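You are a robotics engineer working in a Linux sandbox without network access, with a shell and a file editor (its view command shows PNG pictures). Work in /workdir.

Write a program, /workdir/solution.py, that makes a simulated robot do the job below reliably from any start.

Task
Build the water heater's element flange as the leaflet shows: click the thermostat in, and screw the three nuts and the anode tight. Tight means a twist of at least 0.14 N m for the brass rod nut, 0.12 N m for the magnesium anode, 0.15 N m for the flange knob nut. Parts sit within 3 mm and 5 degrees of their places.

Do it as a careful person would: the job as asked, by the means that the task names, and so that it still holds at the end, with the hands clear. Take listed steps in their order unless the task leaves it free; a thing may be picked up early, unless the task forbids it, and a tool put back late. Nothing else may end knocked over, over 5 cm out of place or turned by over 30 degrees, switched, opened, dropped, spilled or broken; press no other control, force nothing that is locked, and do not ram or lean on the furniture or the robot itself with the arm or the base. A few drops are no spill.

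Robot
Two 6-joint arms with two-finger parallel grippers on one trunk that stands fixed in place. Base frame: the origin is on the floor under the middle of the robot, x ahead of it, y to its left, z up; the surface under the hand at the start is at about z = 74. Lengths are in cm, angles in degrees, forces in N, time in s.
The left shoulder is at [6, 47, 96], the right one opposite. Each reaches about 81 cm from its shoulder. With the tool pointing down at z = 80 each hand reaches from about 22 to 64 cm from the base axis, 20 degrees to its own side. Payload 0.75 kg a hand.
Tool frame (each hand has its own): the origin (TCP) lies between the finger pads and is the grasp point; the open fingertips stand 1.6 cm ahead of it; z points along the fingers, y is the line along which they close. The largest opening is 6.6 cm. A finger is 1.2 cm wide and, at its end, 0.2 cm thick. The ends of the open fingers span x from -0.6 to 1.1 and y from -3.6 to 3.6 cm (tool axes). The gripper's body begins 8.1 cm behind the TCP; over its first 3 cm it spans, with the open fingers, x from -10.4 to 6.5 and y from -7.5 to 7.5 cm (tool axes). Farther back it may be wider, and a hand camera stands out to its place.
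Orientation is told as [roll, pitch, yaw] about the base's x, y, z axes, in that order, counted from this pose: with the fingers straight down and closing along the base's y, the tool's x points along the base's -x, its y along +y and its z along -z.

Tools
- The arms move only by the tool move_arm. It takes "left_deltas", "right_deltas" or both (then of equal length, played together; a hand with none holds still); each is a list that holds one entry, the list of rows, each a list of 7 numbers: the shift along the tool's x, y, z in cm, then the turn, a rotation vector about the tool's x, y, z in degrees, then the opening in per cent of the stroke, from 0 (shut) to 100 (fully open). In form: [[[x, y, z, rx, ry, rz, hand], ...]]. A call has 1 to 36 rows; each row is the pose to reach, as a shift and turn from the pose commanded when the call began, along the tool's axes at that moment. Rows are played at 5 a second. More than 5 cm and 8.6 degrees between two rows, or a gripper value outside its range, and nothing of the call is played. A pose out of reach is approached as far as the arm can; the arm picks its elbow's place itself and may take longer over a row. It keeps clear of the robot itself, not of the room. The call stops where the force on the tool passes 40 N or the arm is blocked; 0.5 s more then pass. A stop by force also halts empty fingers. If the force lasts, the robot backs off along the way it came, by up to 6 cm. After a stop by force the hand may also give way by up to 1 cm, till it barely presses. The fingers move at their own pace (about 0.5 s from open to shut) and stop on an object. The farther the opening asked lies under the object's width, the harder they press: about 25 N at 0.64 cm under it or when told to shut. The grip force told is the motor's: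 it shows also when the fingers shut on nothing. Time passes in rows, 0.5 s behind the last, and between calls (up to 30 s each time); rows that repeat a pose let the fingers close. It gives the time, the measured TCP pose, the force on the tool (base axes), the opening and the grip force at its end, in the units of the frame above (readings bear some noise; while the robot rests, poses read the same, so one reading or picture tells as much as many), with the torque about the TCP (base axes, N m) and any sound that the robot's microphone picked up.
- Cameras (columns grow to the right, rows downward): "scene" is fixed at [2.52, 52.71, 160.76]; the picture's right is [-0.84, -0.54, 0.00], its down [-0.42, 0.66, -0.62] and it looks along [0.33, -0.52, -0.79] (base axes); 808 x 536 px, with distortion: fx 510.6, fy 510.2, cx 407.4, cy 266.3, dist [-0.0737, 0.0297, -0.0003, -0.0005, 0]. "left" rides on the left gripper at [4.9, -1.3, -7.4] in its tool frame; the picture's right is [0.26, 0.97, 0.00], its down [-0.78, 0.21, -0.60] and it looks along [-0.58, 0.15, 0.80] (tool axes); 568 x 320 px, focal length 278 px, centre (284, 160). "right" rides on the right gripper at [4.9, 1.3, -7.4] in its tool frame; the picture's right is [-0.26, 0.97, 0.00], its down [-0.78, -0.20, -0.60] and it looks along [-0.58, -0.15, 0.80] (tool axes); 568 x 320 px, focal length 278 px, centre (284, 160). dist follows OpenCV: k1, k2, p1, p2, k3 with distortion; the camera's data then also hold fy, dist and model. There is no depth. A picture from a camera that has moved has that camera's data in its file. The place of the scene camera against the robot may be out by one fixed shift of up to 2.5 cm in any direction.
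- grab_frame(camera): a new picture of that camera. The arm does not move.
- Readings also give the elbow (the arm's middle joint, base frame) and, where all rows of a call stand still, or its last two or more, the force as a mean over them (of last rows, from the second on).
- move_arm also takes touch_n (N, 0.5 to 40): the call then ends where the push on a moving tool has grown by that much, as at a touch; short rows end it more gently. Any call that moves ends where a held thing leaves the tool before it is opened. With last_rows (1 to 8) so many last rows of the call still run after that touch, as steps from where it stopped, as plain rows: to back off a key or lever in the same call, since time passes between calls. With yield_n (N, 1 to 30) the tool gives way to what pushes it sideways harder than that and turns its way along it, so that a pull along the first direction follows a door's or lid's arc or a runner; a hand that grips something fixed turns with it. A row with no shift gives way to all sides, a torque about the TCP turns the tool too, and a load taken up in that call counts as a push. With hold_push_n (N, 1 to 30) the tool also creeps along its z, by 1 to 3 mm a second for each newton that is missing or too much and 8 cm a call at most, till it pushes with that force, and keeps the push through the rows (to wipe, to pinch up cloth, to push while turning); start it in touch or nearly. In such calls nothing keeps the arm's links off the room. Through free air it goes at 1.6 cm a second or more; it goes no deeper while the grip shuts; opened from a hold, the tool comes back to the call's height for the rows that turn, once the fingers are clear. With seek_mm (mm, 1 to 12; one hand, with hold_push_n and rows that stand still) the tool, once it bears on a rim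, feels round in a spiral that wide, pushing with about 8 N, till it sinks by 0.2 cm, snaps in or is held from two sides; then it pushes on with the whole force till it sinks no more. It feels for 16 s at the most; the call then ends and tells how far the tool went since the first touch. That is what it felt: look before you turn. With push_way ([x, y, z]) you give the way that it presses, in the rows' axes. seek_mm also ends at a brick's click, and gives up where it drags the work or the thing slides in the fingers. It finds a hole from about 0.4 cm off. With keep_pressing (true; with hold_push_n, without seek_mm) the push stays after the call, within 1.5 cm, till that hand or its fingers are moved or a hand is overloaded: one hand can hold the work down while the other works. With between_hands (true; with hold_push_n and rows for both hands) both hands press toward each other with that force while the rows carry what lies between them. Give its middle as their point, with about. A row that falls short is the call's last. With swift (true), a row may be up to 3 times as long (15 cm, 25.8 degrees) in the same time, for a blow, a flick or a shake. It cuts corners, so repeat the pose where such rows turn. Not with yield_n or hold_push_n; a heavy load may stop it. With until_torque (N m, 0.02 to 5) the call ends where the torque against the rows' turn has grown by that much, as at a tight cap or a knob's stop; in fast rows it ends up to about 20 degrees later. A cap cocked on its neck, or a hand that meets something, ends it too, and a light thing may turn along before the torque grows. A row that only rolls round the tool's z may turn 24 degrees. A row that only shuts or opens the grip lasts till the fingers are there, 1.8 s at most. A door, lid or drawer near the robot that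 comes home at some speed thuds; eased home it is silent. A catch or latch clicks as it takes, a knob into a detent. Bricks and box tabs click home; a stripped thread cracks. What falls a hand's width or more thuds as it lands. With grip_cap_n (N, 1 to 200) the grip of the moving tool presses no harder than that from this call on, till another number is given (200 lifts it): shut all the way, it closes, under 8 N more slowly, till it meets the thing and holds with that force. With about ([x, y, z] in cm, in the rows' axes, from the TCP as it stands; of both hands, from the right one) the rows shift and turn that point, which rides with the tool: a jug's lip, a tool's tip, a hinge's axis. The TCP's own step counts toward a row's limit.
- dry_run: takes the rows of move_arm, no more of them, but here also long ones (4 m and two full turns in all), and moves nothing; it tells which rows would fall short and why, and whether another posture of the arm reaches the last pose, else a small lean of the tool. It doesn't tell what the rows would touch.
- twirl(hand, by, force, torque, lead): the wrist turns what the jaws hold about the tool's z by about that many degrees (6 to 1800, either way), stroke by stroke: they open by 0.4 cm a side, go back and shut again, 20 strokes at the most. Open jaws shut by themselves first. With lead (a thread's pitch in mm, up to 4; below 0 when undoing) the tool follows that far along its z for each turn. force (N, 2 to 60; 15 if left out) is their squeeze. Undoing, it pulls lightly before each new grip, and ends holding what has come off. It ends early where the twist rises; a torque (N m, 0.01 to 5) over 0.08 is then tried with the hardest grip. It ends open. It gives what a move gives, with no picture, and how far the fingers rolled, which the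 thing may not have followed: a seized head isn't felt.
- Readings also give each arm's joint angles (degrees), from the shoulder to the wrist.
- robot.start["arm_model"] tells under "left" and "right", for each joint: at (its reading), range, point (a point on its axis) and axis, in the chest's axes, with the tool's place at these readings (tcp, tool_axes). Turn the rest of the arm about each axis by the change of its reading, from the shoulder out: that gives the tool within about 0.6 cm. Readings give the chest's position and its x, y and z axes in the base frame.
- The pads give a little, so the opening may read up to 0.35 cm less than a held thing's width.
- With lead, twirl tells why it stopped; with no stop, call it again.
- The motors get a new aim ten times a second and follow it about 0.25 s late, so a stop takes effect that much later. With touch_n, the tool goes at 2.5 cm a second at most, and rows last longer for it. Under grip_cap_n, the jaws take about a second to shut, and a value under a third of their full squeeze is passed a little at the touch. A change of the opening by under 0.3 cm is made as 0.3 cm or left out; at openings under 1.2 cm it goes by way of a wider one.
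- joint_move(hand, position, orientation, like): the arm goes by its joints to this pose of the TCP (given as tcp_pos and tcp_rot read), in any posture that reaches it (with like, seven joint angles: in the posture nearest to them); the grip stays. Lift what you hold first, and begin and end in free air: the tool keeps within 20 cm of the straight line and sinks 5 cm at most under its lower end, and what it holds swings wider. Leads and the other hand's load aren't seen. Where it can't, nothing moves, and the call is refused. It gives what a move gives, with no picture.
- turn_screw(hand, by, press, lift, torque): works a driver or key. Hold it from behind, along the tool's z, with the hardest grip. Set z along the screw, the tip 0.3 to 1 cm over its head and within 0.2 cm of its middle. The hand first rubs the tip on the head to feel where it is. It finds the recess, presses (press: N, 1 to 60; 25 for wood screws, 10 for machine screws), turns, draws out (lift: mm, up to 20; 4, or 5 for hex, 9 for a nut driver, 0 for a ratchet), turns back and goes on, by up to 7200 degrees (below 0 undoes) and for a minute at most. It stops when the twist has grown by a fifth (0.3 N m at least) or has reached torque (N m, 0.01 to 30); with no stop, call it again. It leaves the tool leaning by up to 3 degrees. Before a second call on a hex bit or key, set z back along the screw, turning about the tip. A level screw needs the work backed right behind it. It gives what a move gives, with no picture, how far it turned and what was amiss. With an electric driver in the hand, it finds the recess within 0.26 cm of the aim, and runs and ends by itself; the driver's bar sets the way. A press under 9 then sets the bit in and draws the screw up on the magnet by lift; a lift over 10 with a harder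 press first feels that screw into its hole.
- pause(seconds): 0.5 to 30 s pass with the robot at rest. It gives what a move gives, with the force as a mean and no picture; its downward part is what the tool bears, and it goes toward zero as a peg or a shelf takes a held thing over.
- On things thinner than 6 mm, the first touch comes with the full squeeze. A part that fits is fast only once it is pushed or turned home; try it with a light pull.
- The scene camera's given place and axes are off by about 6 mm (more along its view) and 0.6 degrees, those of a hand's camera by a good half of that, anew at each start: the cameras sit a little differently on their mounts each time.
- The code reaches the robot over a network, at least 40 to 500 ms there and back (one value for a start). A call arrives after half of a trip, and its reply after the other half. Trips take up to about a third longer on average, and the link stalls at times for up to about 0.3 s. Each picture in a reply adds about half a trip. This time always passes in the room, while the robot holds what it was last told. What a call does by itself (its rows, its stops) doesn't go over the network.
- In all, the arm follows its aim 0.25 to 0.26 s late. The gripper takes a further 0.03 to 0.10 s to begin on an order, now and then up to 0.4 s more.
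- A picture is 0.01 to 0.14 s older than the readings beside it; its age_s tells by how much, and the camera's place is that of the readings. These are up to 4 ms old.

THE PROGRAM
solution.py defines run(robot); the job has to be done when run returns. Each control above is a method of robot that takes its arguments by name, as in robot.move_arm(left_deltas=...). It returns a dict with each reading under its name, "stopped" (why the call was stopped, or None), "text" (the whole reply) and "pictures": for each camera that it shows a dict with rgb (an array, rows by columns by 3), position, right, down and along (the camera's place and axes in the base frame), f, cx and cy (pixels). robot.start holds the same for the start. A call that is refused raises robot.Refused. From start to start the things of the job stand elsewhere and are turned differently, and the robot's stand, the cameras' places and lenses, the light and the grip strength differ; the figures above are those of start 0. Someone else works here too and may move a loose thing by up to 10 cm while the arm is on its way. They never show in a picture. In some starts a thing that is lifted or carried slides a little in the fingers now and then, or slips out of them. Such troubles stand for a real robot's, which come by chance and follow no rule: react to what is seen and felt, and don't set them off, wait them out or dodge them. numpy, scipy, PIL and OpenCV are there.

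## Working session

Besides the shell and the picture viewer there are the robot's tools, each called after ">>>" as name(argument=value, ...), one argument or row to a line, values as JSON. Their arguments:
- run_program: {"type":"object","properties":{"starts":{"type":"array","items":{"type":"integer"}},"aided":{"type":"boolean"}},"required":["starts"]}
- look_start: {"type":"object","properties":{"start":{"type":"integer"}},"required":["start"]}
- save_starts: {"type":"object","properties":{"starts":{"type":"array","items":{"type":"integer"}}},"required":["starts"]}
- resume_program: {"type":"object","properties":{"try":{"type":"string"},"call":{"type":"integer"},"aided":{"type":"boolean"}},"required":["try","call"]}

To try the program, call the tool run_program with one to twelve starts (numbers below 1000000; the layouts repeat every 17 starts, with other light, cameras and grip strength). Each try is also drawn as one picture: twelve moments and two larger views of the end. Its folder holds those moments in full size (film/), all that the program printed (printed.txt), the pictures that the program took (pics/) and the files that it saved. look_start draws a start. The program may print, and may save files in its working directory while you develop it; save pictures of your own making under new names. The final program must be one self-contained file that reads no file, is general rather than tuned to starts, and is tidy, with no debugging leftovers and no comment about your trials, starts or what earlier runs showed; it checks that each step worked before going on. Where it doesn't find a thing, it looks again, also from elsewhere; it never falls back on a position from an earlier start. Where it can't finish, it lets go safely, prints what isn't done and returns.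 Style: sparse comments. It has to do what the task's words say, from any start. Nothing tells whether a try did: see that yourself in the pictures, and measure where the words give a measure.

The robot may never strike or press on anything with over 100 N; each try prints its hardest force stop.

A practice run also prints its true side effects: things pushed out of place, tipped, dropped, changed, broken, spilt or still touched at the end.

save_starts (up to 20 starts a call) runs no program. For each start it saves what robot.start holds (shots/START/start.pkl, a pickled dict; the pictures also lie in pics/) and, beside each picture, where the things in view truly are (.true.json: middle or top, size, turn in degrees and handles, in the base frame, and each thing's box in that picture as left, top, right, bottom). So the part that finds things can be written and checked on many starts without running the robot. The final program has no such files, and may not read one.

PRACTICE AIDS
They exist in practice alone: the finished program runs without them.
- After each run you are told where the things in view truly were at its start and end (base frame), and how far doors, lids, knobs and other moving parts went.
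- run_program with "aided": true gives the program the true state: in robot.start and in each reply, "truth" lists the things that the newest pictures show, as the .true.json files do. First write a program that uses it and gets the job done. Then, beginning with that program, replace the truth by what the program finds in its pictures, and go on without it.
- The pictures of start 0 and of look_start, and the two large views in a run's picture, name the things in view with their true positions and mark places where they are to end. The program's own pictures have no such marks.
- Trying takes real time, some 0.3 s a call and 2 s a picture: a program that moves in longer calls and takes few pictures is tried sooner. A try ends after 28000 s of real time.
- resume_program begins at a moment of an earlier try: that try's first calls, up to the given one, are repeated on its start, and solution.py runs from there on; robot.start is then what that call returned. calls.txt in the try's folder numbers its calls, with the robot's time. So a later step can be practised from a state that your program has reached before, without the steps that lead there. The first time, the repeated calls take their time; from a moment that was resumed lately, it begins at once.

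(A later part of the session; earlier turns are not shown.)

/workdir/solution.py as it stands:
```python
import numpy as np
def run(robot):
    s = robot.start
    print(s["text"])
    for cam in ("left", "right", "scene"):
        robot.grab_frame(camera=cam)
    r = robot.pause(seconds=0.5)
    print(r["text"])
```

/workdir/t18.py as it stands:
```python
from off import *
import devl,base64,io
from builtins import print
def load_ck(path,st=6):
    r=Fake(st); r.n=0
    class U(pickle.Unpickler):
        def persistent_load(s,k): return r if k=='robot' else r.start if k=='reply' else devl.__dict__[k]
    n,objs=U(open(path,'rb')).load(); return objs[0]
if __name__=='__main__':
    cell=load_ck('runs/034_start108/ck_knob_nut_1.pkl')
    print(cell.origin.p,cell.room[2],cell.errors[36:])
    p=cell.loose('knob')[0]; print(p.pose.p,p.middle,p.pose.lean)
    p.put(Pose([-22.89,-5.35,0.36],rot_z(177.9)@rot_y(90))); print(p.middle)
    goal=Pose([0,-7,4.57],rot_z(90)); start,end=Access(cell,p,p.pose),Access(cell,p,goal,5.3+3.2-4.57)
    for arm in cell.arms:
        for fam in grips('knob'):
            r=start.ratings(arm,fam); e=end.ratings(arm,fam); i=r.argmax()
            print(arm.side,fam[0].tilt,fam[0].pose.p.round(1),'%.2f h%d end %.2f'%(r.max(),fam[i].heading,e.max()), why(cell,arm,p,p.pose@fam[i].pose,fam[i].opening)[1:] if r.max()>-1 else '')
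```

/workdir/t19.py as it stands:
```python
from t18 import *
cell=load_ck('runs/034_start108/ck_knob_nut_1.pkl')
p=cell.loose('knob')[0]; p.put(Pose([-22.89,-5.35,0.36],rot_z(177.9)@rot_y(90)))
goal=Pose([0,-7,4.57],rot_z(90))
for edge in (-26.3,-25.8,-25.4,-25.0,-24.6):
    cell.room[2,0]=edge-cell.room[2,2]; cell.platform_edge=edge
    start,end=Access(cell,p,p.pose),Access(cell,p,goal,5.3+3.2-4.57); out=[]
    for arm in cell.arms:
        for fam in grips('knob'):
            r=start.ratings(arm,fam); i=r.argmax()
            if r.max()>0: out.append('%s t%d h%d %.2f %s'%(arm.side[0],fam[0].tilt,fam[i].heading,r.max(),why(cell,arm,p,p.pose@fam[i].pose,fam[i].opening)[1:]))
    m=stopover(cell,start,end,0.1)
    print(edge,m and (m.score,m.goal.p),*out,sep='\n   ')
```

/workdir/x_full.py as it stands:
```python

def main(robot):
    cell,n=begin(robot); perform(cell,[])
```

>>> resume_program(
  try="037_start134",
  call=172,
  aided=true,
)

```text
start 134: the program ran to its end; ended at 274 s after 4 calls; force stops 2, the hardest at 46 N; side effects: flange block1 is still touched; flange stat is still touched; picture: runs/038_start134/film.png
truly, at the start (base frame, cm): ceramic element block middle [31.7, 13.2, 76.2], turned -147.0 degrees; ceramic element block middle [60.9, -1.5, 76.2], turned 123.0 degrees; ceramic element block middle [54.9, 36.9, 76.2], turned 138.0 degrees; ceramic element block middle [61.9, 20.5, 76.2], turned 81.0 degrees; ceramic element block middle [49.3, 26.9, 76.2], turned 82.0 degrees; sheathed flange middle [50.5, -19.0, 82.7], turned -90.0 degrees; flange gasket middle [37.9, -38.0, 75.5], turned 148.0 degrees; stem thermostat middle [39.5, 36.5, 81.1], turned -90.0 degrees; brass rod nut middle [39.7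, 0.1, 75.6], turned -4.0 degrees; flange knob nut middle [32.3, 1.1, 76.1], turned -95.0 degrees; flange knob nut middle [28.0, -23.8, 76.1], turned 157.0 degrees; magnesium anode middle [55.5, -33.5, 84.2], turned -90.0 degrees; heater flange work board middle [45.5, 2.5, 76.7], turned -90.0 degrees; element carrier middle [48.5, 2.5, 83.8], turned -90.0 degrees
truly, at the end (base frame, cm): ceramic element block middle [48.5, 3.7, 86.3], turned 92.0 degrees; ceramic element block middle [54.9, 36.9, 76.2], turned 138.0 degrees; ceramic element block middle [61.9, 20.5, 76.2], turned 81.0 degrees; ceramic element block middle [49.3, 26.9, 76.2], turned 82.0 degrees; sheathed flange middle [50.5, -19.0, 82.7], turned -90.0 degrees; flange gasket middle [37.9, -38.0, 75.5], turned 148.0 degrees; stem thermostat middle [45.1, 0.5, 82.2], turned -90.0 degrees; brass rod nut middle [39.7, 0.1, 75.6], turned -4.0 degrees; flange knob nut middle [32.3, 1.1, 76.1], turned -95.0 degrees; magnesium anode middle [55.5, -33.5, 84.2], turned -90.0 degrees; element carrier middle [48.5, 2.5, 83.8], turned -90.0 degrees; heater flange work board middle [45.5, 2.5, 76.7], turned -90.0 degrees; element flange leaflet middle [78.6, -5.8, 87.3], turned -96.0 degrees
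t: 272.6
left_tcp_pos: [46.72, 13.61, 97.12]
left_tcp_rot: [-0.9, -26.2, -82.1]
left_ft_force: [-2.1, -0.1, -0.9]
left_moment: [-0.07, -0.11, 0.09]
left_opening: 6.58
left_grasp_force: 0.1
left_joint angles: [31.7, 23.5, 0.0, 78.2, 23.0, 63.6, -58.3]
left_elbow: [20.8, 37.8, 121.1]
right_tcp_pos: [47.58, 5.38, 88.73]
right_tcp_rot: [-16.0, -53.9, 25.5]
right_ft_force: [-1.7, -3.3, 2.9]
right_moment: [-0.07, 0.06, 0.09]
right_opening: 4.49
right_grasp_force: 33.4
right_joint angles: [63.6, 54.4, 0.0, 52.3, -59.1, 54.2, 74.7]
right_elbow: [18.39, -22.1, 108.61]
right joints allow a turn about the tool's z of: [100.0, -250.0]
chest position: [-0.0, -0.0, 96.01]
chest axes: [[1.0, 0.0001, 0.0001], [-0.0001, 1.0, 0.0001], [-0.0001, -0.0001, 1.0]]
stops so far: 2, the hardest at 46 N
stopped in row 17 (right hand): the force on the tool passed its limit at 46 N (the readings are from after the stop); the commanded pose is now the measured one
t: 274.1
left_tcp_pos: [46.72, 13.6, 97.13]
left_tcp_rot: [-0.9, -26.2, -82.1]
left_ft_force: [-1.7, 1.8, -2.0]
left_mean force: [-1.61, 0.92, -0.85]
left_moment: [-0.06, -0.07, 0.02]
left_opening: 6.58
left_grasp_force: 0.0
left_joint angles: [31.7, 23.5, 0.0, 78.1, 23.0, 63.6, -58.3]
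left_elbow: [20.8, 37.8, 121.1]
right_tcp_pos: [47.57, 5.37, 88.73]
right_tcp_rot: [-16.0, -53.9, 25.5]
right_ft_force: [-1.6, -1.1, 2.6]
right_mean force: [-1.13, -2.01, 1.54]
right_moment: [-0.06, 0.03, -0.01]
right_opening: 4.49
right_grasp_force: 33.2
right_joint angles: [63.5, 54.4, 0.0, 52.3, -59.0, 54.2, 74.6]
right_elbow: [18.39, -22.1, 108.61]
chest position: [0.01, 0.01, 96.01]
chest axes: [[1.0, 0.0, 0.0], [0.0, 1.0, 0.0], [0.0, 0.0, 1.0]]
stops so far: 2, the hardest at 46 N
```

>>> resume_program(
  try="037_start144",
  call=49,
  aided=true,
)

```text
start 144: the program ran to its end; ended at 99 s after 4 calls; force stops 1, the hardest at 40 N; side effects: flange stat is still touched; picture: runs/039_start144/film.png
truly, at the start (base frame, cm): ceramic element block middle [43.8, 37.4, 76.2], turned 131.0 degrees; ceramic element block middle [32.3, -9.9, 76.2], turned 155.0 degrees; ceramic element block middle [29.3, 33.6, 76.2], turned 128.0 degrees; ceramic element block middle [38.2, 11.0, 76.2], turned -81.0 degrees; ceramic element block middle [51.2, 31.6, 76.2], turned 21.0 degrees; sheathed flange middle [50.5, -24.0, 82.7], turned -90.0 degrees; flange gasket middle [33.0, -37.8, 75.5], turned 43.0 degrees; stem thermostat middle [39.5, 31.5, 81.1], turned -90.0 degrees; brass rod nut middle [36.6, 4.3, 75.6], turned -93.0 degrees; flange knob nut middle [46.9, 14.4, 76.1], turned -114.0 degrees; flange knob nut middle [67.0, -27.0, 75.2], turned -97.0 degrees; magnesium anode middle [55.5, -38.5, 84.2], turned -90.0 degrees; heater flange work board middle [45.5, -2.5, 76.7], turned -90.0 degrees; element carrier middle [48.5, -2.5, 83.8], turned -90.0 degrees
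truly, at the end (base frame, cm): ceramic element block middle [43.8, 37.4, 76.2], turned 131.0 degrees; ceramic element block middle [32.3, -9.9, 76.2], turned 155.0 degrees; ceramic element block middle [29.3, 33.6, 76.2], turned 128.0 degrees; ceramic element block middle [38.2, 11.0, 76.2], turned -81.0 degrees; ceramic element block middle [51.2, 31.6, 76.2], turned 21.0 degrees; sheathed flange middle [43.9, -30.8, 82.7], turned -92.0 degrees; stem thermostat middle [44.9, -4.7, 85.6], turned -90.0 degrees; brass rod nut middle [36.6, 4.3, 75.6], turned -93.0 degrees; flange knob nut middle [67.0, -27.0, 75.2], turned -97.0 degrees; magnesium anode middle [55.5, -38.5, 84.2], turned -90.0 degrees; element carrier middle [48.5, -2.5, 83.8], turned -90.0 degrees; heater flange work board middle [45.5, -2.5, 76.7], turned -90.0 degrees; element flange leaflet middle [76.4, 4.5, 87.3], turned -94.0 degrees
t: 97.5
left_tcp_pos: [45.17, -3.85, 81.8]
left_tcp_rot: [5.2, -33.8, -6.3]
left_ft_force: [-2.8, 4.0, 0.1]
left_moment: [-0.08, -0.07, -0.08]
left_opening: 2.48
left_grasp_force: 30.8
left_joint angles: [61.5, 61.9, 0.0, 40.7, -33.8, 65.4, 67.9]
left_elbow: [19.99, 21.3, 104.9]
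right_tcp_pos: [38.18, -30.66, 89.82]
right_tcp_rot: [5.8, -21.8, 58.1]
right_ft_force: [4.7, 1.9, -1.7]
right_moment: [0.03, -0.09, -0.01]
right_opening: 6.6
right_grasp_force: 0.1
right_joint angles: [16.8, 1.9, 0.0, 123.8, 27.0, 44.8, -60.4]
right_elbow: [12.69, -45.0, 125.81]
right joints allow a turn about the tool's z of: [230.0, -110.0]
chest position: [0.0, 0.01, 95.99]
chest axes: [[1.0, 0.0, 0.0], [0.0, 1.0, 0.0], [0.0, 0.0, 1.0]]
stops so far: 1, the hardest at 40 N
stopped in row 15 (right hand): the force on the tool passed its limit at 40 N (the readings are from after the stop); the commanded pose is now the measured one
t: 99.0
left_tcp_pos: [45.17, -3.85, 81.8]
left_tcp_rot: [5.2, -33.8, -6.2]
left_ft_force: [-1.4, 2.2, 0.1]
left_mean force: [-1.3, 1.98, -0.23]
left_moment: [-0.05, -0.04, -0.09]
left_opening: 2.48
left_grasp_force: 30.7
left_joint angles: [61.5, 61.9, 0.0, 40.7, -33.8, 65.4, 67.9]
left_elbow: [19.99, 21.3, 104.9]
right_tcp_pos: [38.15, -30.68, 89.83]
right_tcp_rot: [5.8, -21.8, 58.2]
right_ft_force: [4.8, 2.2, -2.6]
right_mean force: [4.09, 1.35, -1.89]
right_moment: [0.02, -0.11, -0.09]
right_opening: 6.6
right_grasp_force: 0.0
right_joint angles: [16.7, 1.9, 0.0, 123.9, 27.0, 44.8, -60.4]
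right_elbow: [12.61, -45.0, 125.81]
chest position: [0.0, 0.01, 95.99]
chest axes: [[1.0, 0.0, 0.0], [0.0, 1.0, 0.0], [0.0, 0.0, 1.0]]
stops so far: 1, the hardest at 40 N
```

```bash
cd /workdir && cp tmp/final_v2.py solution.py && ls runs/038_start134/pics runs/039_start144/pics | tail -40; python - <<'EOF'
import cv2,glob,numpy as np
rows=[]
for d in ('runs/038_start134','runs/039_start144'):
    ims=[]
    for side in ('left','right','scene'):
        f=sorted(glob.glob(d+'/pics/*%s.png'%side))[-1]
        im=cv2.imread(f)
        if side!='scene': im=np.ascontiguousarray(im[::-1,::-1])
        im=cv2.resize(im,(int(im.shape[1]*400/im.shape[0]),400))
        ims.append(im)
    rows.append(np.hstack(ims))
cv2.imwrite('tmp/a.png',np.vstack(rows))
EOF
```

```text
runs/038_start134/pics:
204_left.json
204_left.png
205_right.json
205_right.png
206_scene.json
206_scene.png

runs/039_start144/pics:
064_left.json
064_left.png
065_right.json
065_right.png
066_scene.json
066_scene.png
```

View /workdir/tmp/a.png

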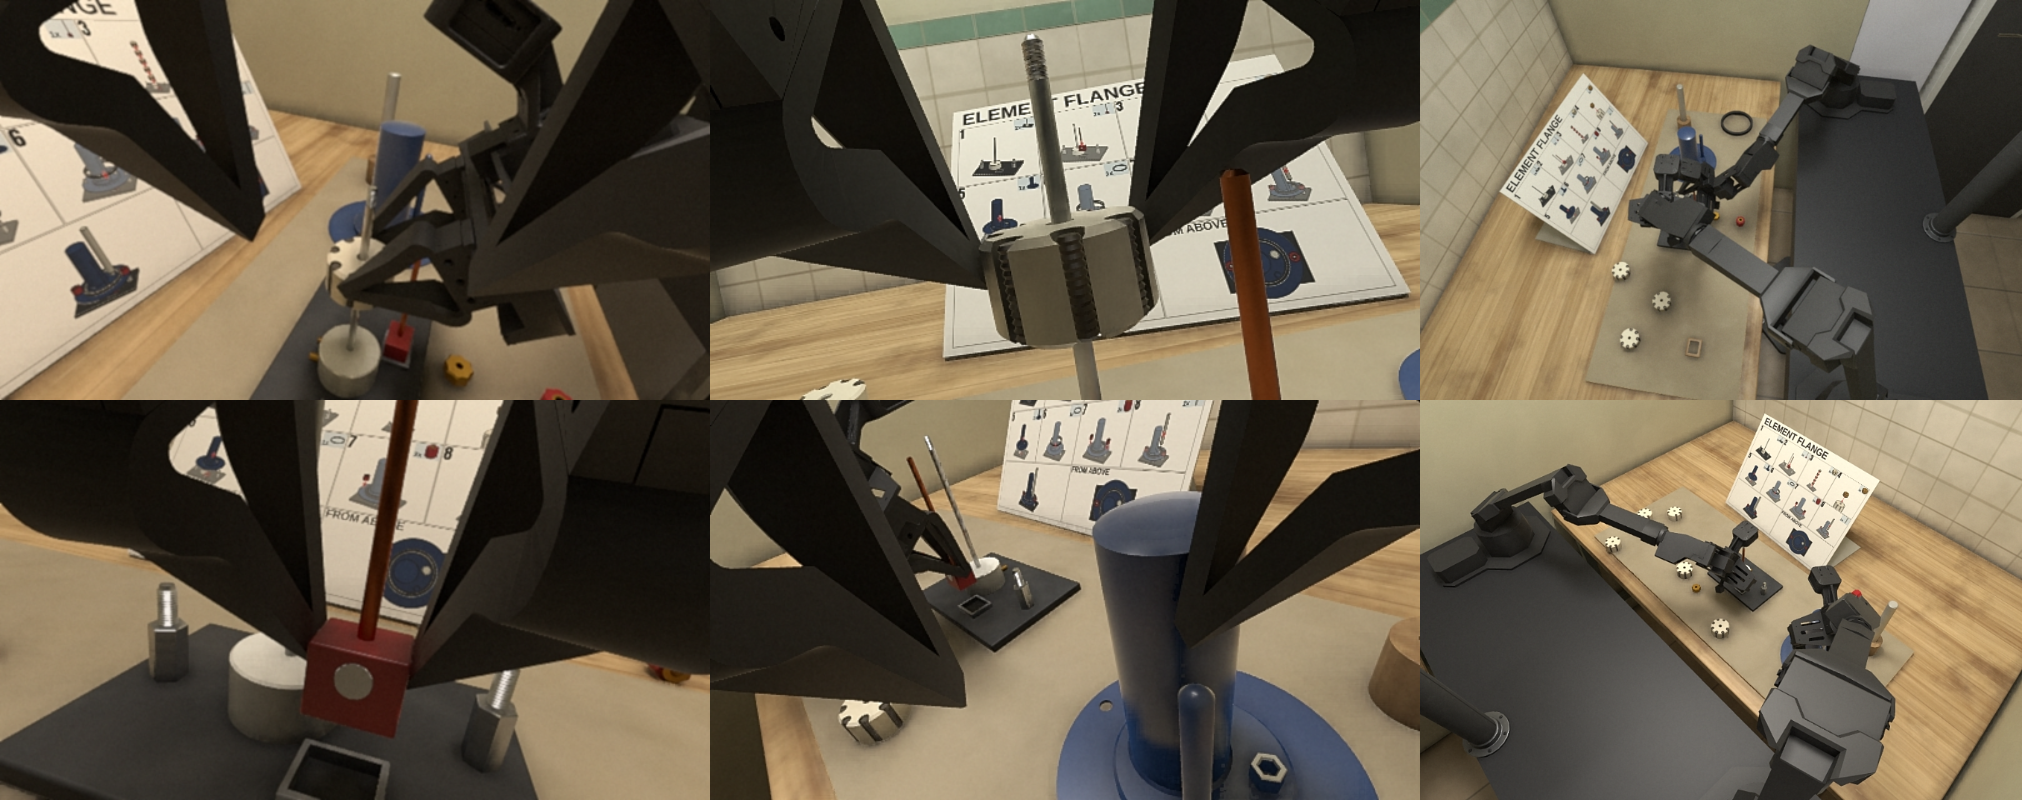

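```bash
cd /workdir && cat src/45_find.py; cat t15.py; cat ed.py; cat off.py
```

```text
# ---------------------------------------------------------------- finding the parts

# For each kind: its colour, the height and radii of the disc or ring in which that shows, its least contrast,
# and how far from that spot the part may be.
LOOKS = {"flange": ("blue", 0.3, 0, 8.1, 0.45, 1.5), "thermostat": ("red", 1.5, 0, 1.2, 0.3, 0.9),
         "gasket": ("dark", 0.8, 4.7, 5.6, 0.4, 1.0), "block": ("light", 2.5, 0.5, 2.0, 0.85, 0.9),
         "knob": ("red", 1.3, 0, 1.25, 0.33, 0.8), "nut": ("brass", 0.8, 0, 1.2, 0.33, 0.8),
         "anode": ("wood", 1.6, 0, 2.2, 0.3, 2.5)}
LEAST_TRUST = {"anode": 0.62, "flange": 0.55, "thermostat": 0.53}  # the share of its edges that must show
HOLDERS = {"anode": "cup", "thermostat": "tray"}
MESH = 0.4
GRID = np.stack(np.meshgrid(np.arange(-32, 28, MESH), np.arange(-60, 60, MESH), [0.0]), -1)[:, :, 0]
# Views for the right hand, mirrored for the left: the point to look at, heading, tilt and distance.
CARRIER_VIEWS = (((0, 0, 3), 45, 0, 40), ((0, 0, 8), 90, 5, 36), ((-6, 0, 0), 130, -10, 38), ((0, 0, 8), 60, 15, 30),
                 ((0, 0, 5), 5, 20, 30), ((0, 0, 8), 25, 40, 24), ((0, 0, 3), 20, 20, 21))
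LOOKOUTS = (((-15, -22, 0), 100, -15, 40), ((0, -26, 0), 20, -12, 40), ((-18, -5, 0), 80, -20, 36), ((10, -12, 0), 45, -5, 36),
            ((9, -1, 0), 90, 10, 36), ((-10, -42, 0), 30, -25, 38), ((12, -38, 0), 10, -15, 36))


def ramp(values, zero, one):
    return np.clip((values - zero) / (one - zero), 0, 1)


def ground_at(points):
    return np.where((np.abs(points[..., :2] - BOARD[:2]) < BOARD[2:4]).all(-1), 0.0, TABLE)


def colours(cell, view, seen):
    """How well each pixel has each of the parts' colours, judged against the board's."""
    logs = np.log(cv2.GaussianBlur(view.rgb.astype(np.float32), (0, 0), 0.6) + 8)
    board = GRID[seen & (ground_at(GRID) == 0)]
    bare = view.sees(board, cell.parts)
    board = view.sample(view.project(board[bare] if bare.sum() > 40 else board), logs)
    r, light, b = np.moveaxis(logs - np.median(board, 0), -1, 0)
    red, blue = r - light, b - light
    return {"red": ramp(red, 0.28, 0.45) * ramp(blue, -0.45, -0.3), "brass": ramp(blue, -0.3, -0.45) * ramp(red, 0.55, 0.4),
            "blue": ramp(blue - red, 0.35, 0.5), "dark": ramp(light, -0.45, -0.7) * ramp(red, 0.3, 0.15),
            "wood": ramp(red - blue, 0.1, 0.22) * ramp(light, -0.05, -0.3) * ramp(red - blue, 0.75, 0.55),
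            "table": ramp(red - blue, 0.1, 0.22), "light": np.clip(light, -0.3, 0.6) * 3 + np.clip(blue - red, -0.3, 0.2) * 2}


def contrast(view, colour, level, seen, inside, around):
    """For each place on the grid, how much more of the colour there is inside a stencil than around it."""
    plan = view.sample(view.project(GRID + (ground_at(GRID) + level)[..., None] * UP), colour) * seen
    means, covers = [], []
    for stencil in (inside, around):
        weights = (stencil / stencil.sum()).astype(np.float32)
        covers.append(cv2.filter2D(seen.astype(np.float32), -1, weights))
        means.append(cv2.filter2D(plan, -1, weights) / np.maximum(covers[-1], 0.3))
    return (means[0] - means[1]) * (np.minimum(*covers) > 0.5)


def stencil_grid(reach):
    steps = np.arange(-int(reach / MESH), int(reach / MESH) + 1) * MESH
    return np.meshgrid(steps, steps)


def spots(view, colour, seen, level, r0, r1, least):
    """Places where a disc or ring of the colour stands out, the plainest first."""
    r = np.hypot(*stencil_grid(r1 + 1.7))
    score = contrast(view, colour, level, seen, (r >= r0) & (r <= r1), (r < r0 - 0.5) | (np.abs(r - r1 - 1.1) < 0.6))
    score = cv2.GaussianBlur(score.astype(np.float32), (0, 0), 0.5)
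    peaks = (score > least) & (score == cv2.dilate(score, np.ones((int(2 * r1 / MESH) | 1,) * 2)))
    return GRID[peaks][np.argsort(-score[peaks])][:10]


def resting(part, place, R):
    """The pose in which the part rests on the board or the table with its middle over a place."""
    pose = Pose(place - R @ [0, 0, part.height / 2], R)
    skin = pose(part.skin)
    return pose.shifted((ground_at(skin) - skin[:, 2]).max() * UP)


def attitudes(part, place):
    """Poses in which the part may be found: upright, leaning off the board's edge, or fallen over."""
    yaws = {"flange": range(0, 360, 15), "thermostat": part.pose.yaw + np.arange(-75, 91, 15)}.get(part.kind, [0])
    turns, beyond = [rot_z(yaw) for yaw in yaws], np.abs(place[:2] - BOARD[:2]) - BOARD[2:4]
    if part.kind in ("block", "gasket") and abs(beyond.max()) < part.radius:
        outward = np.sign(place - [*BOARD[:2], 0]) * np.eye(3)[beyond.argmax()]
        turns += [turn(np.cross(UP, outward) * lean) for lean in vec(0.6, 1, 1.4) * np.degrees(-0.8 * TABLE / part.radius)]
    if part.kind in ("block", "knob", "nut"):
        turns += [rot_z(yaw) @ rot_y(90) for yaw in range(0, 180 if part.kind == "block" else 360, 15)]
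        turns += [rot_y(180)] * (part.kind != "block")
    return [resting(part, place, R) for R in turns]


def locate(cell, part, views, poses, spread):
    """Puts the part at the best of these poses, each shifted by up to spread; gives the share of its edges found."""
    view, things, eye, starts, ends = views[0], cell.with_riders(part), views[0].node.pose.p, [], []
    for pose in poses:
        part.put(pose)
        edges, middle = Edges(view, things, cell.besides(things), 5.0), part.middle
        distance = np.linalg.norm(middle - eye)
        shift, _, score = edges.best_shift(max(3, spread * view.focal[0] / distance))
        ray = view.ray(view.project(middle) + shift)
        distance = (middle - eye)[2] / ray[2] if ray[2] < -0.45 else distance
        starts.append((score + 0.1 * (pose.lean < 2), pose.shifted(eye + distance * ray - middle)))
    for _, pose in sorted(starts, key=lambda start: -start[0])[:6]:
        part.put(pose)
        sigma = [0.3, 0.3, 0.25, 4, 4, 1] if 2 < pose.lean < 60 else [0.3, 0.3, 0.12, 0.5, 0.5, 7]
        hits, share = cell.fit(part, views, sigma, (5, 3, 2, 2))
        ends.append((share * hits / (hits + 4), part.pose))
    share, pose = max(ends, key=lambda end: end[0] + 0.04 * (end[1].lean < 2))
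    part.put(pose)
    return share


def read_grooves(cell, block, views):
    """Sets a block's yaw by the eight dark notches in its top; tells whether they showed."""
    angles, wave = np.radians(np.arange(0, 360, 3.75)), 0
    ring = block.pose(np.c_[1.95 * np.cos(angles), 1.95 * np.sin(angles), 0 * angles + BLOCK_HEIGHT])
    for view in views:
        seen = view.sees(ring, cell.parts + view.screens)
        if seen.sum() > 24:
            light = np.log(view.sample(view.project(ring[seen]))[:, 1] + 8)
            wave += (light.mean() - light) @ np.exp(8j * angles[seen])
    note("grooves", abs(wave), np.angle(wave, deg=True) / 8)
    if abs(wave) > 3:
        block.put(block.pose @ Pose(R=rot_z(np.angle(wave, deg=True) / 8)), block.parent)
    return abs(wave) > 3


def open_ground(cell, view):
    screens = view.screens + [cell.platform] + [part for part in cell.parts if part.seated]
    seen = view.sees((GRID + UP).reshape(-1, 3), screens).reshape(GRID.shape[:2])
    seen &= unit(view.node.pose.p - GRID)[..., 2] > 0.42
    return seen if (seen & (ground_at(GRID) == 0)).sum() > 150 else None


def in_view(cell, view, part, border=4):
    screens = view.screens + [cell.platform] + cell.besides(cell.with_riders(part))
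    return view.sees(part.pose(part.skin), screens, border).mean()


def bound_leaflet(cell, view, table):
    """Narrows the span in which the leaflet may stand, as far as bare table shows beside it."""
    for y in (*range(-32, -12), *range(13, 33)):
        points = vec(*itertools.product((20.5, 24), (y - 1, y, y + 1), [0.5]))
        if view.sees(points, view.screens + cell.parts).all() and view.sample(view.project(points), table).min() > 0.5:
            low, high = cell.leaflet_span
            cell.leaflet_span = [max(low, y - 1), high] if y < 0 else [low, min(high, y + 1)]
    cell.furnish()


def take_stock(cell, view):
    """Enters the loose parts that a view shows, in place of what was noted there before; gives those parts."""
    seen, shown = open_ground(cell, view), []
    if seen is None:
        return shown
    maps, rank, eye = colours(cell, view, seen), list(LOOKS).index, view.node.pose.p
    bound_leaflet(cell, view, maps["table"])
    for kind, (colour, *disc, spread) in LOOKS.items():
        for place in spots(view, maps[colour], seen, *disc):
            part, before = Part(kind, Pose(place)), cell.parts
            twins = [other for other in cell.loose(kind) if np.linalg.norm((other.middle - place)[:2]) < part.radius + spread]
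            rivals = twins + [other for other in before if other.kind not in HOLDERS.values() and part.clashes(other)]
            if any(other in shown or other not in cell.loose() or rank(other.kind) < rank(kind) for other in rivals):
                continue
            cell.parts = cell.besides([thing for other in rivals for thing in cell.with_riders(other)]) + [part]
            if kind in HOLDERS and not any(other.kind == HOLDERS[kind] for other in cell.parts):
                cell.parts.append(Part(HOLDERS[kind], Pose(), part))
            part.put(twins[0].pose if twins else part.pose)
            part.trust = locate(cell, part, [view], attitudes(part, place) + [twin.pose for twin in twins], spread)
            part.distance, whole = np.linalg.norm(part.middle - eye), in_view(cell, view, part)
            known = twins and np.linalg.norm(twins[0].middle - part.middle) < 1.5
            if part.trust < LEAST_TRUST.get(kind, 0.47) or whole < (0.35 if twins else 0.6):
                cell.parts = before
            elif known and (whole < 0.6 or twins[0].distance < part.distance - 8):
                cell.parts = before
                shown.append(twins[0])
            else:
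                shown.append(part)
    for part in cell.loose():
        pose, near = part.pose, np.linalg.norm(part.middle - eye) < min(45, eye[2] / 0.45)
        if part not in shown and near and in_view(cell, view, part, 25) > 0.9:
            if locate(cell, part, [view], [pose], 1.5) < 0.35:
                cell.parts = cell.besides(cell.with_riders(part))
            part.put(pose)
    return shown


def find_carrier(cell, view):
    """The carrier's pose as a view shows it, or None."""
    cell.parts, best = [], (0, None)
    seen, (x, y) = open_ground(cell, view), stencil_grid(13)
    if seen is not None:
        maps, r = colours(cell, view, seen), np.hypot(x - ROD[0], y - ROD[1])
        pedestal = np.clip(contrast(view, maps["light"], PEDESTAL_TOP, seen, r < 2.2, np.abs(r - 4) < 0.6), 0, 1)
        for yaw in range(-20, 21, 5):
            u, v, _ = np.moveaxis(np.stack([x, y, 0 * x], -1) @ rot_z(yaw), -1, 0)
            beyond = np.maximum(np.abs(u) - 6, np.abs(v) - 9)
            score = pedestal * contrast(view, maps["dark"], 0.6, seen, (beyond < 0) & (r > 3), np.abs(beyond - 1.2) < 0.8)
            if score.max() > best[0]:
                best = (score.max(), Pose(GRID.reshape(-1, 3)[score.argmax()], rot_z(yaw)))
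    carrier = Part("carrier", Pose())
    found = best[0] > 0.2 and locate(cell, carrier, [view], [best[1]], 1.0) > 0.45
    cell.parts = [cell.carrier]
    return Pose(carrier.pose.p * [1, 1, 0], rot_z(carrier.pose.yaw)) if found else None


def tour(cell, views):
    """Takes each hand's camera to those of the views that it can reach."""
    for arm in cell.arms:
        for point, heading, tilt, distance in views:
            q = arm.solve(cell.view_pose(arm, vec(1, arm.sign, 1) * point, arm.sign * heading, tilt, distance))
            if arm.slack(q) > 3 and cell.gaps(arm, [q]).min() > 2:
                cell.travel(arm, q, grip=FULL_OPENING)
                yield cell.snap(arm)
        cell.travel(arm, REST)


def overview(cell):
    for arm in cell.arms:
        cell.travel(arm, REST)
    picture = cell.robot.grab_frame(camera="scene")["pictures"]["scene"]
    view = View(picture, Node(cell.origin.inv @ camera_pose(picture)))
    view.screens = [cell.hand_node(arm) for arm in cell.arms]
    return view


def check_camera(cell, arm):
    """Fits the hand's camera to the fingers, against one background after another."""
    pictures = [cell.robot.start["pictures"][arm.side]]
    for swing in (0, 15, -15, 30, 7):
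        cell.travel(arm, REST + [swing, 0, 0, 0, 0, 0], grip=FULL_OPENING)
        pictures.append(cell.robot.grab_frame(camera=arm.side)["pictures"][arm.side])
        if fit_mount(arm, pictures[-2:]):
            return
    shift = 18 * cell.arms.index(arm) + np.arange(12, 15)
    cell.doubt[shift, shift] = vec(0.3, 0.3, 0.6) ** 2


def survey(cell):
    """Finds the carrier, sets the arms' models right on it and notes where the parts are."""
    for arm in cell.arms:
        arm.glide(arm.tool.shifted(UP * max(0.1, 30 - arm.tool.p[2])))
        check_camera(cell, arm)
    cell.calibrate(cell.errors)
    for view in itertools.chain([overview(cell)], tour(cell, [((x, -4, 0), 45, -10, 46) for x in (0, -8)])):
        pose = find_carrier(cell, view)
        if pose:
            break
    else:
        raise Trouble("the carrier was not found")
    view.node.local = pose.inv @ view.node.pose
    cell.set_origin(cell.origin @ pose)
    if not view.arm:
        take_stock(cell, view)
    locks = []
    for view in tour(cell, CARRIER_VIEWS):
        if cell.learn_from(view, 12 if view.arm in locks else 60):
            locks.append(view.arm)
            take_stock(cell, view)
    if min(map(locks.count, cell.arms)) < 2:
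        raise Trouble("the hand cameras do not make out the carrier")


def search(cell, kind):
    """Looks for a part from above, then from one lookout after another."""
    take_stock(cell, overview(cell))
    views = tour(cell, [(point, heading - swing, tilt + swing, distance)
                        for swing in (0, 12) for point, heading, tilt, distance in LOOKOUTS])
    while not cell.loose(kind):
        view = next(views, None)
        if view is None:
            raise Trouble(f"no {kind} was found")
        cell.learn_from(view)
        take_stock(cell, view)


def inspect(cell, kind, goal):
    """Looks closely at the loose part of a kind that lies best, and again from aside if it does not plainly stand."""
    poses, missed = [], []
    for aside in (0, 45, -45, 0, 25, -25, 0):
        if not cell.loose(kind):
            search(cell, kind)
        part = min(cell.loose(kind), key=lambda p: np.linalg.norm(p.middle - goal.p) + 40 * cell.mishaps_near(p))
        arm, place = cell.arms[int(part.middle[1] < 0)], part.middle
        heading, distance = bearing(place - arm.stand.p) + aside, 16 + 1.6 * max(part.radius, part.height / 2)
        cell.travel(arm, cell.find_view(arm, part, part.pose, place, heading, -8, distance), grip=FULL_OPENING)
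        part.distance = np.inf
        view = cell.look(arm)
        found = [p for p in take_stock(cell, view) if p.kind == kind and np.linalg.norm(p.middle - place) < 3]
        raw(cell, view, kind, found)
        if not found:
            if part in missed:
                cell.parts = cell.besides(cell.with_riders(part))
            missed.append(part)
            continue
        if kind == "block":
            read_grooves(cell, found[0], [view])
        pose, axis = found[0].pose, 0 if kind == "flange" else 2
        if kind != "flange" and pose.lean < 3 or any(pose.R[:, axis] @ other.R[:, axis] > 0.98 for other in poses):
            return found[0]
        poses.append(pose)
    raise Trouble(f"no {kind} was made out")
# dry run of the whole job without vision: python t15.py seed [layouts]
from off import *
import sys,traceback
import devl; g=devl.__dict__; VERB='-v' in sys.argv; args=[a for a in sys.argv[1:] if a[0]!='-']
OUT=[]; T=[0.0]
def send(s,commands,options):
    s.q=s.aim; s.command=commands[-1]; s.sounds.append('snap'); T[0]+=0.2*len(commands)+0.8
    s.opening=s.grip if s.grip>0 else None
    s.reply={**s.reply,'stopped':None}
    if 'until_torque' in options: s.reply['stopped']='torque grew'; raise Trouble('x')
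Arm.send=send; Arm.anchor=lambda s:None; Arm.bear_down=lambda s,f:None; Arm.learn_drag=lambda s,m:None
oldread=Arm.read
Grip.holds=lambda s,a:True
Cell.look=lambda s,a:None
Cell.hand_node=lambda s,a:Node(a.tool,screens=hand_screens(a.opening or 2.5))
g['track']=lambda c,p,v:1.0; g['sight']=lambda c,p,a:None; g['confirm']=lambda c,p,goal:p.part.put(goal); g['survey']=lambda c:None
g['state']=lambda a:''; g['snapshot']=lambda c:None
def note(tag,*a):
    if tag=='plan': OUT.append('%s%s%.2f'%(a[0][0],a[2][0].upper(),a[1]))
    if tag=='strokes': OUT.append('/%s%d,%d'%(a[0][0],a[1],a[2]))
    if tag=='TROUBLE': OUT.append('!!'+a[0])
import builtins; _print=builtins.print; g['print']=lambda *a:None
def inspect(cell,kind,goal):
    part=min(cell.loose(kind),key=lambda p:np.linalg.norm(p.middle-goal.p)+40*cell.mishaps_near(p))
    arm,place=cell.arms[int(part.middle[1]<0)],part.middle
    cell.travel(arm,cell.find_view(arm,part,part.pose,place,bearing(place-arm.stand.p),-8,16+1.6*max(part.radius,part.height/2)),grip=FULL_OPENING); return part
def measure(s):
    s.part.put(at_height(s.part.pose,s.home))
    if '-c' in sys.argv: s.cell.errors[36:]+=[-0.1,-0.03,-0.7]; s.cell.calibrate(s.cell.errors)
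Strokes.measure=measure
oldwatch=watch
def watch(cell,arm,path,part,pose,below,distance):
    oldwatch(cell,arm,path,part,pose,below,distance); w=cell.other(arm)
    if part.kind=='anode' or VERB:
        eye=(w.tool@w.eye).p; d=pose.p-eye; m=part.balls(pose,1.3)[:,:3]; m=m[m[:,2]<pose.p[2]+10]
        OUT.append('[h%d w%d d%d vis%.2f]'%(bearing(arm.tool.R[:,2]),bearing(d),np.linalg.norm(d),cell.in_sight(w,w.aim,m,[part]+kind(cell,'cup'))))
g.update(note=note,inspect=inspect,watch=watch)
def lying(cell,st):
    for t in lay.layout(st):
        k=KIND.get(t['name'])
        if k and k!='carrier' and t['tilt']>60:
            p=min(cell.loose(k),key=lambda p:np.linalg.norm(p.middle+cell.C-t['centre'])); p.put(resting(p,p.middle,rot_z(t['yaw']+90)@rot_y(90)))
rng=np.random.default_rng(int(args[0]))
for st in map(int,args[1:]) if args[1:] else range(17):
    cell=cell_of(st); t0=time.time(); OUT.clear(); T[0]=0; lying(cell,st)
    cell.errors[:6]=rng.normal(0,1,6)*cell.arms[0].spread[:6]; cell.errors[18:24]=rng.normal(0,1,6)*cell.arms[0].spread[:6]; cell.calibrate(cell.errors)
    cell.leaflet_span=[-18,20]; cell.furnish()
    for h,k in (('cup','anode'),('tray','thermostat')): c=kind(cell,h)[0]; c.put(c.pose,kind(cell,k)[0])
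    try:
        for name,step in leaflet(cell): step()
    except Exception as e: OUT.append('FAIL %s %s'%(name,traceback.format_exc()[-300:] if not isinstance(e,Trouble) else e))
    _print(st,' '.join(OUT),cell.carrier.pose.p,round(cell.carrier.pose.yaw,1),kind(cell,'anode')[0].pose.p,'%.0fs cpu %.0fs'%(T[0],time.time()-t0),flush=True)
def sub(f,a,b,n=1):
    s=open(f).read(); assert s.count(a)>=1,(f,a); open(f,'w').write(s.replace(a,b) if n==0 else s.replace(a,b,n))
def between(f,a,b,new):
    s=open(f).read(); i=s.index(a); j=s.index(b,i) if b else len(s); open(f,'w').write(s[:i]+new+s[j:])
H,A,FIT,HAND,P,C,FIND,G,F=['/workdir/src/'+n+'.py' for n in '00_head 10_arm 20_fit 25_hand 30_parts 40_cell 45_find 50_grasp 60_steps'.split()]
from devl import *
import lay,sys,time
class Fake:
    class Refused(Exception): pass
    def __init__(s,st): s.start=pickle.load(open(f'/workdir/shots/{st}/start.pkl','rb')); s.t=0; s.truth=[]
def cell_of(st):
    r=Fake(st); cell=Cell(r); truth_parts(cell,lay.layout(st))
    for a in cell.arms: a.aim=a.q=REST
    return cell
def why(cell,arm,part,tool,opening):
    q=arm.solve(tool); hand=hand_balls(opening,arm.sign); balls=cell.arm_balls(arm,q,hand); out=[]
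    for name,g in [('room',bulk_gap(cell.room,balls))]+[(p.kind,p.gap(balls)) for p in cell.parts if p is not part]:
        if g.min()<1.2: k=g.argmin(); out.append((name,round(g.min(),2),hand[k,:3].round(1).tolist() if k<len(hand) else 'arm'))
    return q.round(0),round(arm.slack(q)),out
```

```bash
cd /workdir && nproc && cat build.sh && ./build.sh x_tools.py x_full.py && cp solution.py devl.py && cp tmp/final_v2.py solution.py && sed -e 's/^g.update(note=note,inspect=inspect,watch=watch)/oldbring=bring_over\ndef bring_over(cell,plan,above,below,distance):\n    oldbring(cell,plan,above,below,distance)\n    path=[plan.arm.solve(plan.goal.toward(above,s)@plan.grip.pose) for s in np.linspace(0,1,25)]\n    gs=[cell.gaps(plan.arm,path,o,[plan.part],loaded=False).min() for o in (plan.grip.opening,plan.grip.width)]\n    OUT.append("<h%d t%d %.2f %.2f%s>"%(bearing(plan.arm.tool.R[:,2]),plan.grip.tilt,*gs," LOW" if gs[1]<0.35 else ""))\ng.update(note=note,inspect=inspect,watch=watch,bring_over=bring_over)/' t15.py > t19.py && time python t19.py 1 15
```

```text
2
#!/bin/bash
# [CK=runs/.../ck_x.pkl] build.sh [extra files]: concatenates src/*.py (and the extras) to solution.py; no extras = final build
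cd /workdir
if [ $# -gt 0 ]; then cat src/*.py "$@" > solution.py
  if [ -n "$CK" ]; then echo "STATE='$(base64 -w0 $CK)'" >> solution.py; else echo "STATE=None" >> solution.py; fi
else cat src/*.py | grep -vE '^\s*(note|raw)\(|# DEBUG' > solution.py; fi
python -m py_compile solution.py && wc -l solution.py
2230 solution.py
15 tL0.47 <h0 t36 0.31 0.45> bR0.54 bL0.89 <h-74 t42 0.84 0.50> bL0.89 <h-105 t42 0.96 0.51> bL0.91 <h-70 t42 0.96 0.51> bL0.89 <h-100 t42 0.96 0.51> bL0.89 <h-24 t42 0.96 0.51> nL0.90 <h-40 t32 0.87 0.87> /l-10,70 fR0.60 <h70 t82 1.05 0.40> gR0.85 <h70 t48 0.26 0.26 LOW> kL0.89 <h-80 t42 1.18 0.99> /l-60,70 kR0.87 <h80 t42 1.18 0.99> /r110,70 aR0.87 [h80 w8 d22 vis1.00] <h80 t40 3.06 3.09> /r100,100 [h3 w7 d23 vis0.94] [0. 0. 0.] 0.0 [ 1.2  -3.1   5.03] 814s cpu 26s
real	0m25.944s
user	0m25.922s
sys	0m0.172s
```

```bash
cd /workdir && sed -i 's/for name,step in leaflet(cell): step()/for name,step in leaflet(cell)[:int(os.environ.get("N",20))]: step()/; s/^import sys,traceback/import sys,traceback,os/' t19.py && (N=2 python t19.py 2 15 15 15 15 15 15 15 15 > tmp/o1.txt & N=2 python t19.py 3 15 15 15 15 15 15 15 15 > tmp/o2.txt; wait); cut -c1-110 tmp/o1.txt tmp/o2.txt
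```

```text
15 tL0.43 <h0 t36 0.31 0.45> [0. 0. 0.] 0.0 [  7.   -36.     0.05] 35s cpu 1s
15 tL0.43 <h0 t36 0.31 0.45> [0. 0. 0.] 0.0 [  7.   -36.     0.05] 35s cpu 1s
15 tL0.43 <h0 t30 0.34 0.45> [0. 0. 0.] 0.0 [  7.   -36.     0.05] 37s cpu 1s
15 tL0.50 <h0 t36 0.31 0.45> [0. 0. 0.] 0.0 [  7.   -36.     0.05] 35s cpu 1s
15 tL0.51 <h0 t36 0.31 0.45> [0. 0. 0.] 0.0 [  7.   -36.     0.05] 35s cpu 1s
15 tL0.88 tL0.86 <h0 t36 0.31 0.45> [0. 0. 0.] 0.0 [  7.   -36.     0.05] 59s cpu 2s
15 tL0.56 <h0 t36 0.31 0.45> [0. 0. 0.] 0.0 [  7.   -36.     0.05] 35s cpu 1s
15 tL0.41 <h0 t36 0.31 0.45> [0. 0. 0.] 0.0 [  7.   -36.     0.05] 35s cpu 1s
15 tL0.46 <h0 t36 0.31 0.45> [0. 0. 0.] 0.0 [  7.   -36.     0.05] 35s cpu 1s
15 tL0.46 <h0 t36 0.31 0.45> [0. 0. 0.] 0.0 [  7.   -36.     0.05] 35s cpu 1s
15 tL0.53 <h0 t36 0.31 0.45> [0. 0. 0.] 0.0 [  7.   -36.     0.05] 35s cpu 1s
15 tL0.50 <h0 t36 0.31 0.45> [0. 0. 0.] 0.0 [  7.   -36.     0.05] 35s cpu 1s
15 tL0.49 <h0 t36 0.31 0.45> [0. 0. 0.] 0.0 [  7.   -36.     0.05] 35s cpu 1s
15 tL0.44 <h0 t30 0.34 0.45> [0. 0. 0.] 0.0 [  7.   -36.     0.05] 37s cpu 1s
15 tL0.44 <h0 t36 0.31 0.45> [0. 0. 0.] 0.0 [  7.   -36.     0.05] 35s cpu 1s
15 tL0.88 tL0.85 <h0 t36 0.31 0.45> [0. 0. 0.] 0.0 [  7.   -36.     0.05] 59s cpu 3s
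```

```bash
cd /workdir && (N=3 python t19.py 2 15 15 15 15 15 15 15 15 > tmp/o1.txt & N=3 python t19.py 3 15 15 15 15 15 15 15 15 > tmp/o2.txt; wait); cut -c1-100 tmp/o1.txt tmp/o2.txt
```

```text
15 tL0.43 <h0 t36 0.31 0.45> bR0.54 bL0.90 <h-74 t42 0.84 0.50> [0. 0. 0.] 0.0 [  7.   -36.     0.05
15 tL0.43 <h0 t36 0.31 0.45> bR0.49 bL0.89 <h-80 t42 0.84 0.50> [0. 0. 0.] 0.0 [  7.   -36.     0.05
15 tL0.43 <h0 t30 0.34 0.45> bR0.52 bL0.89 <h-65 t42 0.84 0.50> [0. 0. 0.] 0.0 [  7.   -36.     0.05
15 tL0.50 <h0 t36 0.31 0.45> bR0.48 bL0.89 <h-74 t42 0.84 0.50> [0. 0. 0.] 0.0 [  7.   -36.     0.05
15 tL0.51 <h0 t36 0.31 0.45> bR0.55 bL0.89 <h-74 t42 0.84 0.50> [0. 0. 0.] 0.0 [  7.   -36.     0.05
15 tL0.88 tL0.86 <h0 t36 0.31 0.45> bR0.44 bL0.89 <h-90 t42 0.84 0.50> [0. 0. 0.] 0.0 [  7.   -36.  
15 tL0.56 <h0 t36 0.31 0.45> bR0.53 bL0.89 <h-74 t42 0.84 0.50> [0. 0. 0.] 0.0 [  7.   -36.     0.05
15 tL0.41 <h0 t36 0.31 0.45> bR0.50 bL0.89 <h-90 t42 0.84 0.50> [0. 0. 0.] 0.0 [  7.   -36.     0.05
15 tL0.46 <h0 t36 0.31 0.45> bR0.50 bL0.89 <h-74 t42 0.84 0.50> [0. 0. 0.] 0.0 [  7.   -36.     0.05
15 tL0.46 <h0 t36 0.31 0.45> bR0.51 bL0.89 <h-80 t42 0.84 0.50> [0. 0. 0.] 0.0 [  7.   -36.     0.05
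15 tL0.53 <h0 t36 0.31 0.45> bR0.51 bL0.89 <h-74 t42 0.84 0.50> [0. 0. 0.] 0.0 [  7.   -36.     0.05
15 tL0.50 <h0 t36 0.31 0.45> bR0.48 bL0.89 <h-75 t42 0.84 0.50> [0. 0. 0.] 0.0 [  7.   -36.     0.05
15 tL0.49 <h0 t36 0.31 0.45> bR0.50 bL0.89 <h-74 t42 0.84 0.50> [0. 0. 0.] 0.0 [  7.   -36.     0.05
15 tL0.44 <h0 t30 0.34 0.45> bR0.56 bL0.89 <h-90 t42 0.84 0.50> [0. 0. 0.] 0.0 [  7.   -36.     0.05
15 tL0.44 <h0 t36 0.31 0.45> bR0.46 bL0.89 <h-74 t42 0.84 0.50> [0. 0. 0.] 0.0 [  7.   -36.     0.05
15 tL0.88 tL0.85 <h0 t36 0.31 0.45> bR0.50 bL0.89 <h-80 t42 0.84 0.50> [0. 0. 0.] 0.0 [  7.   -36.  
```

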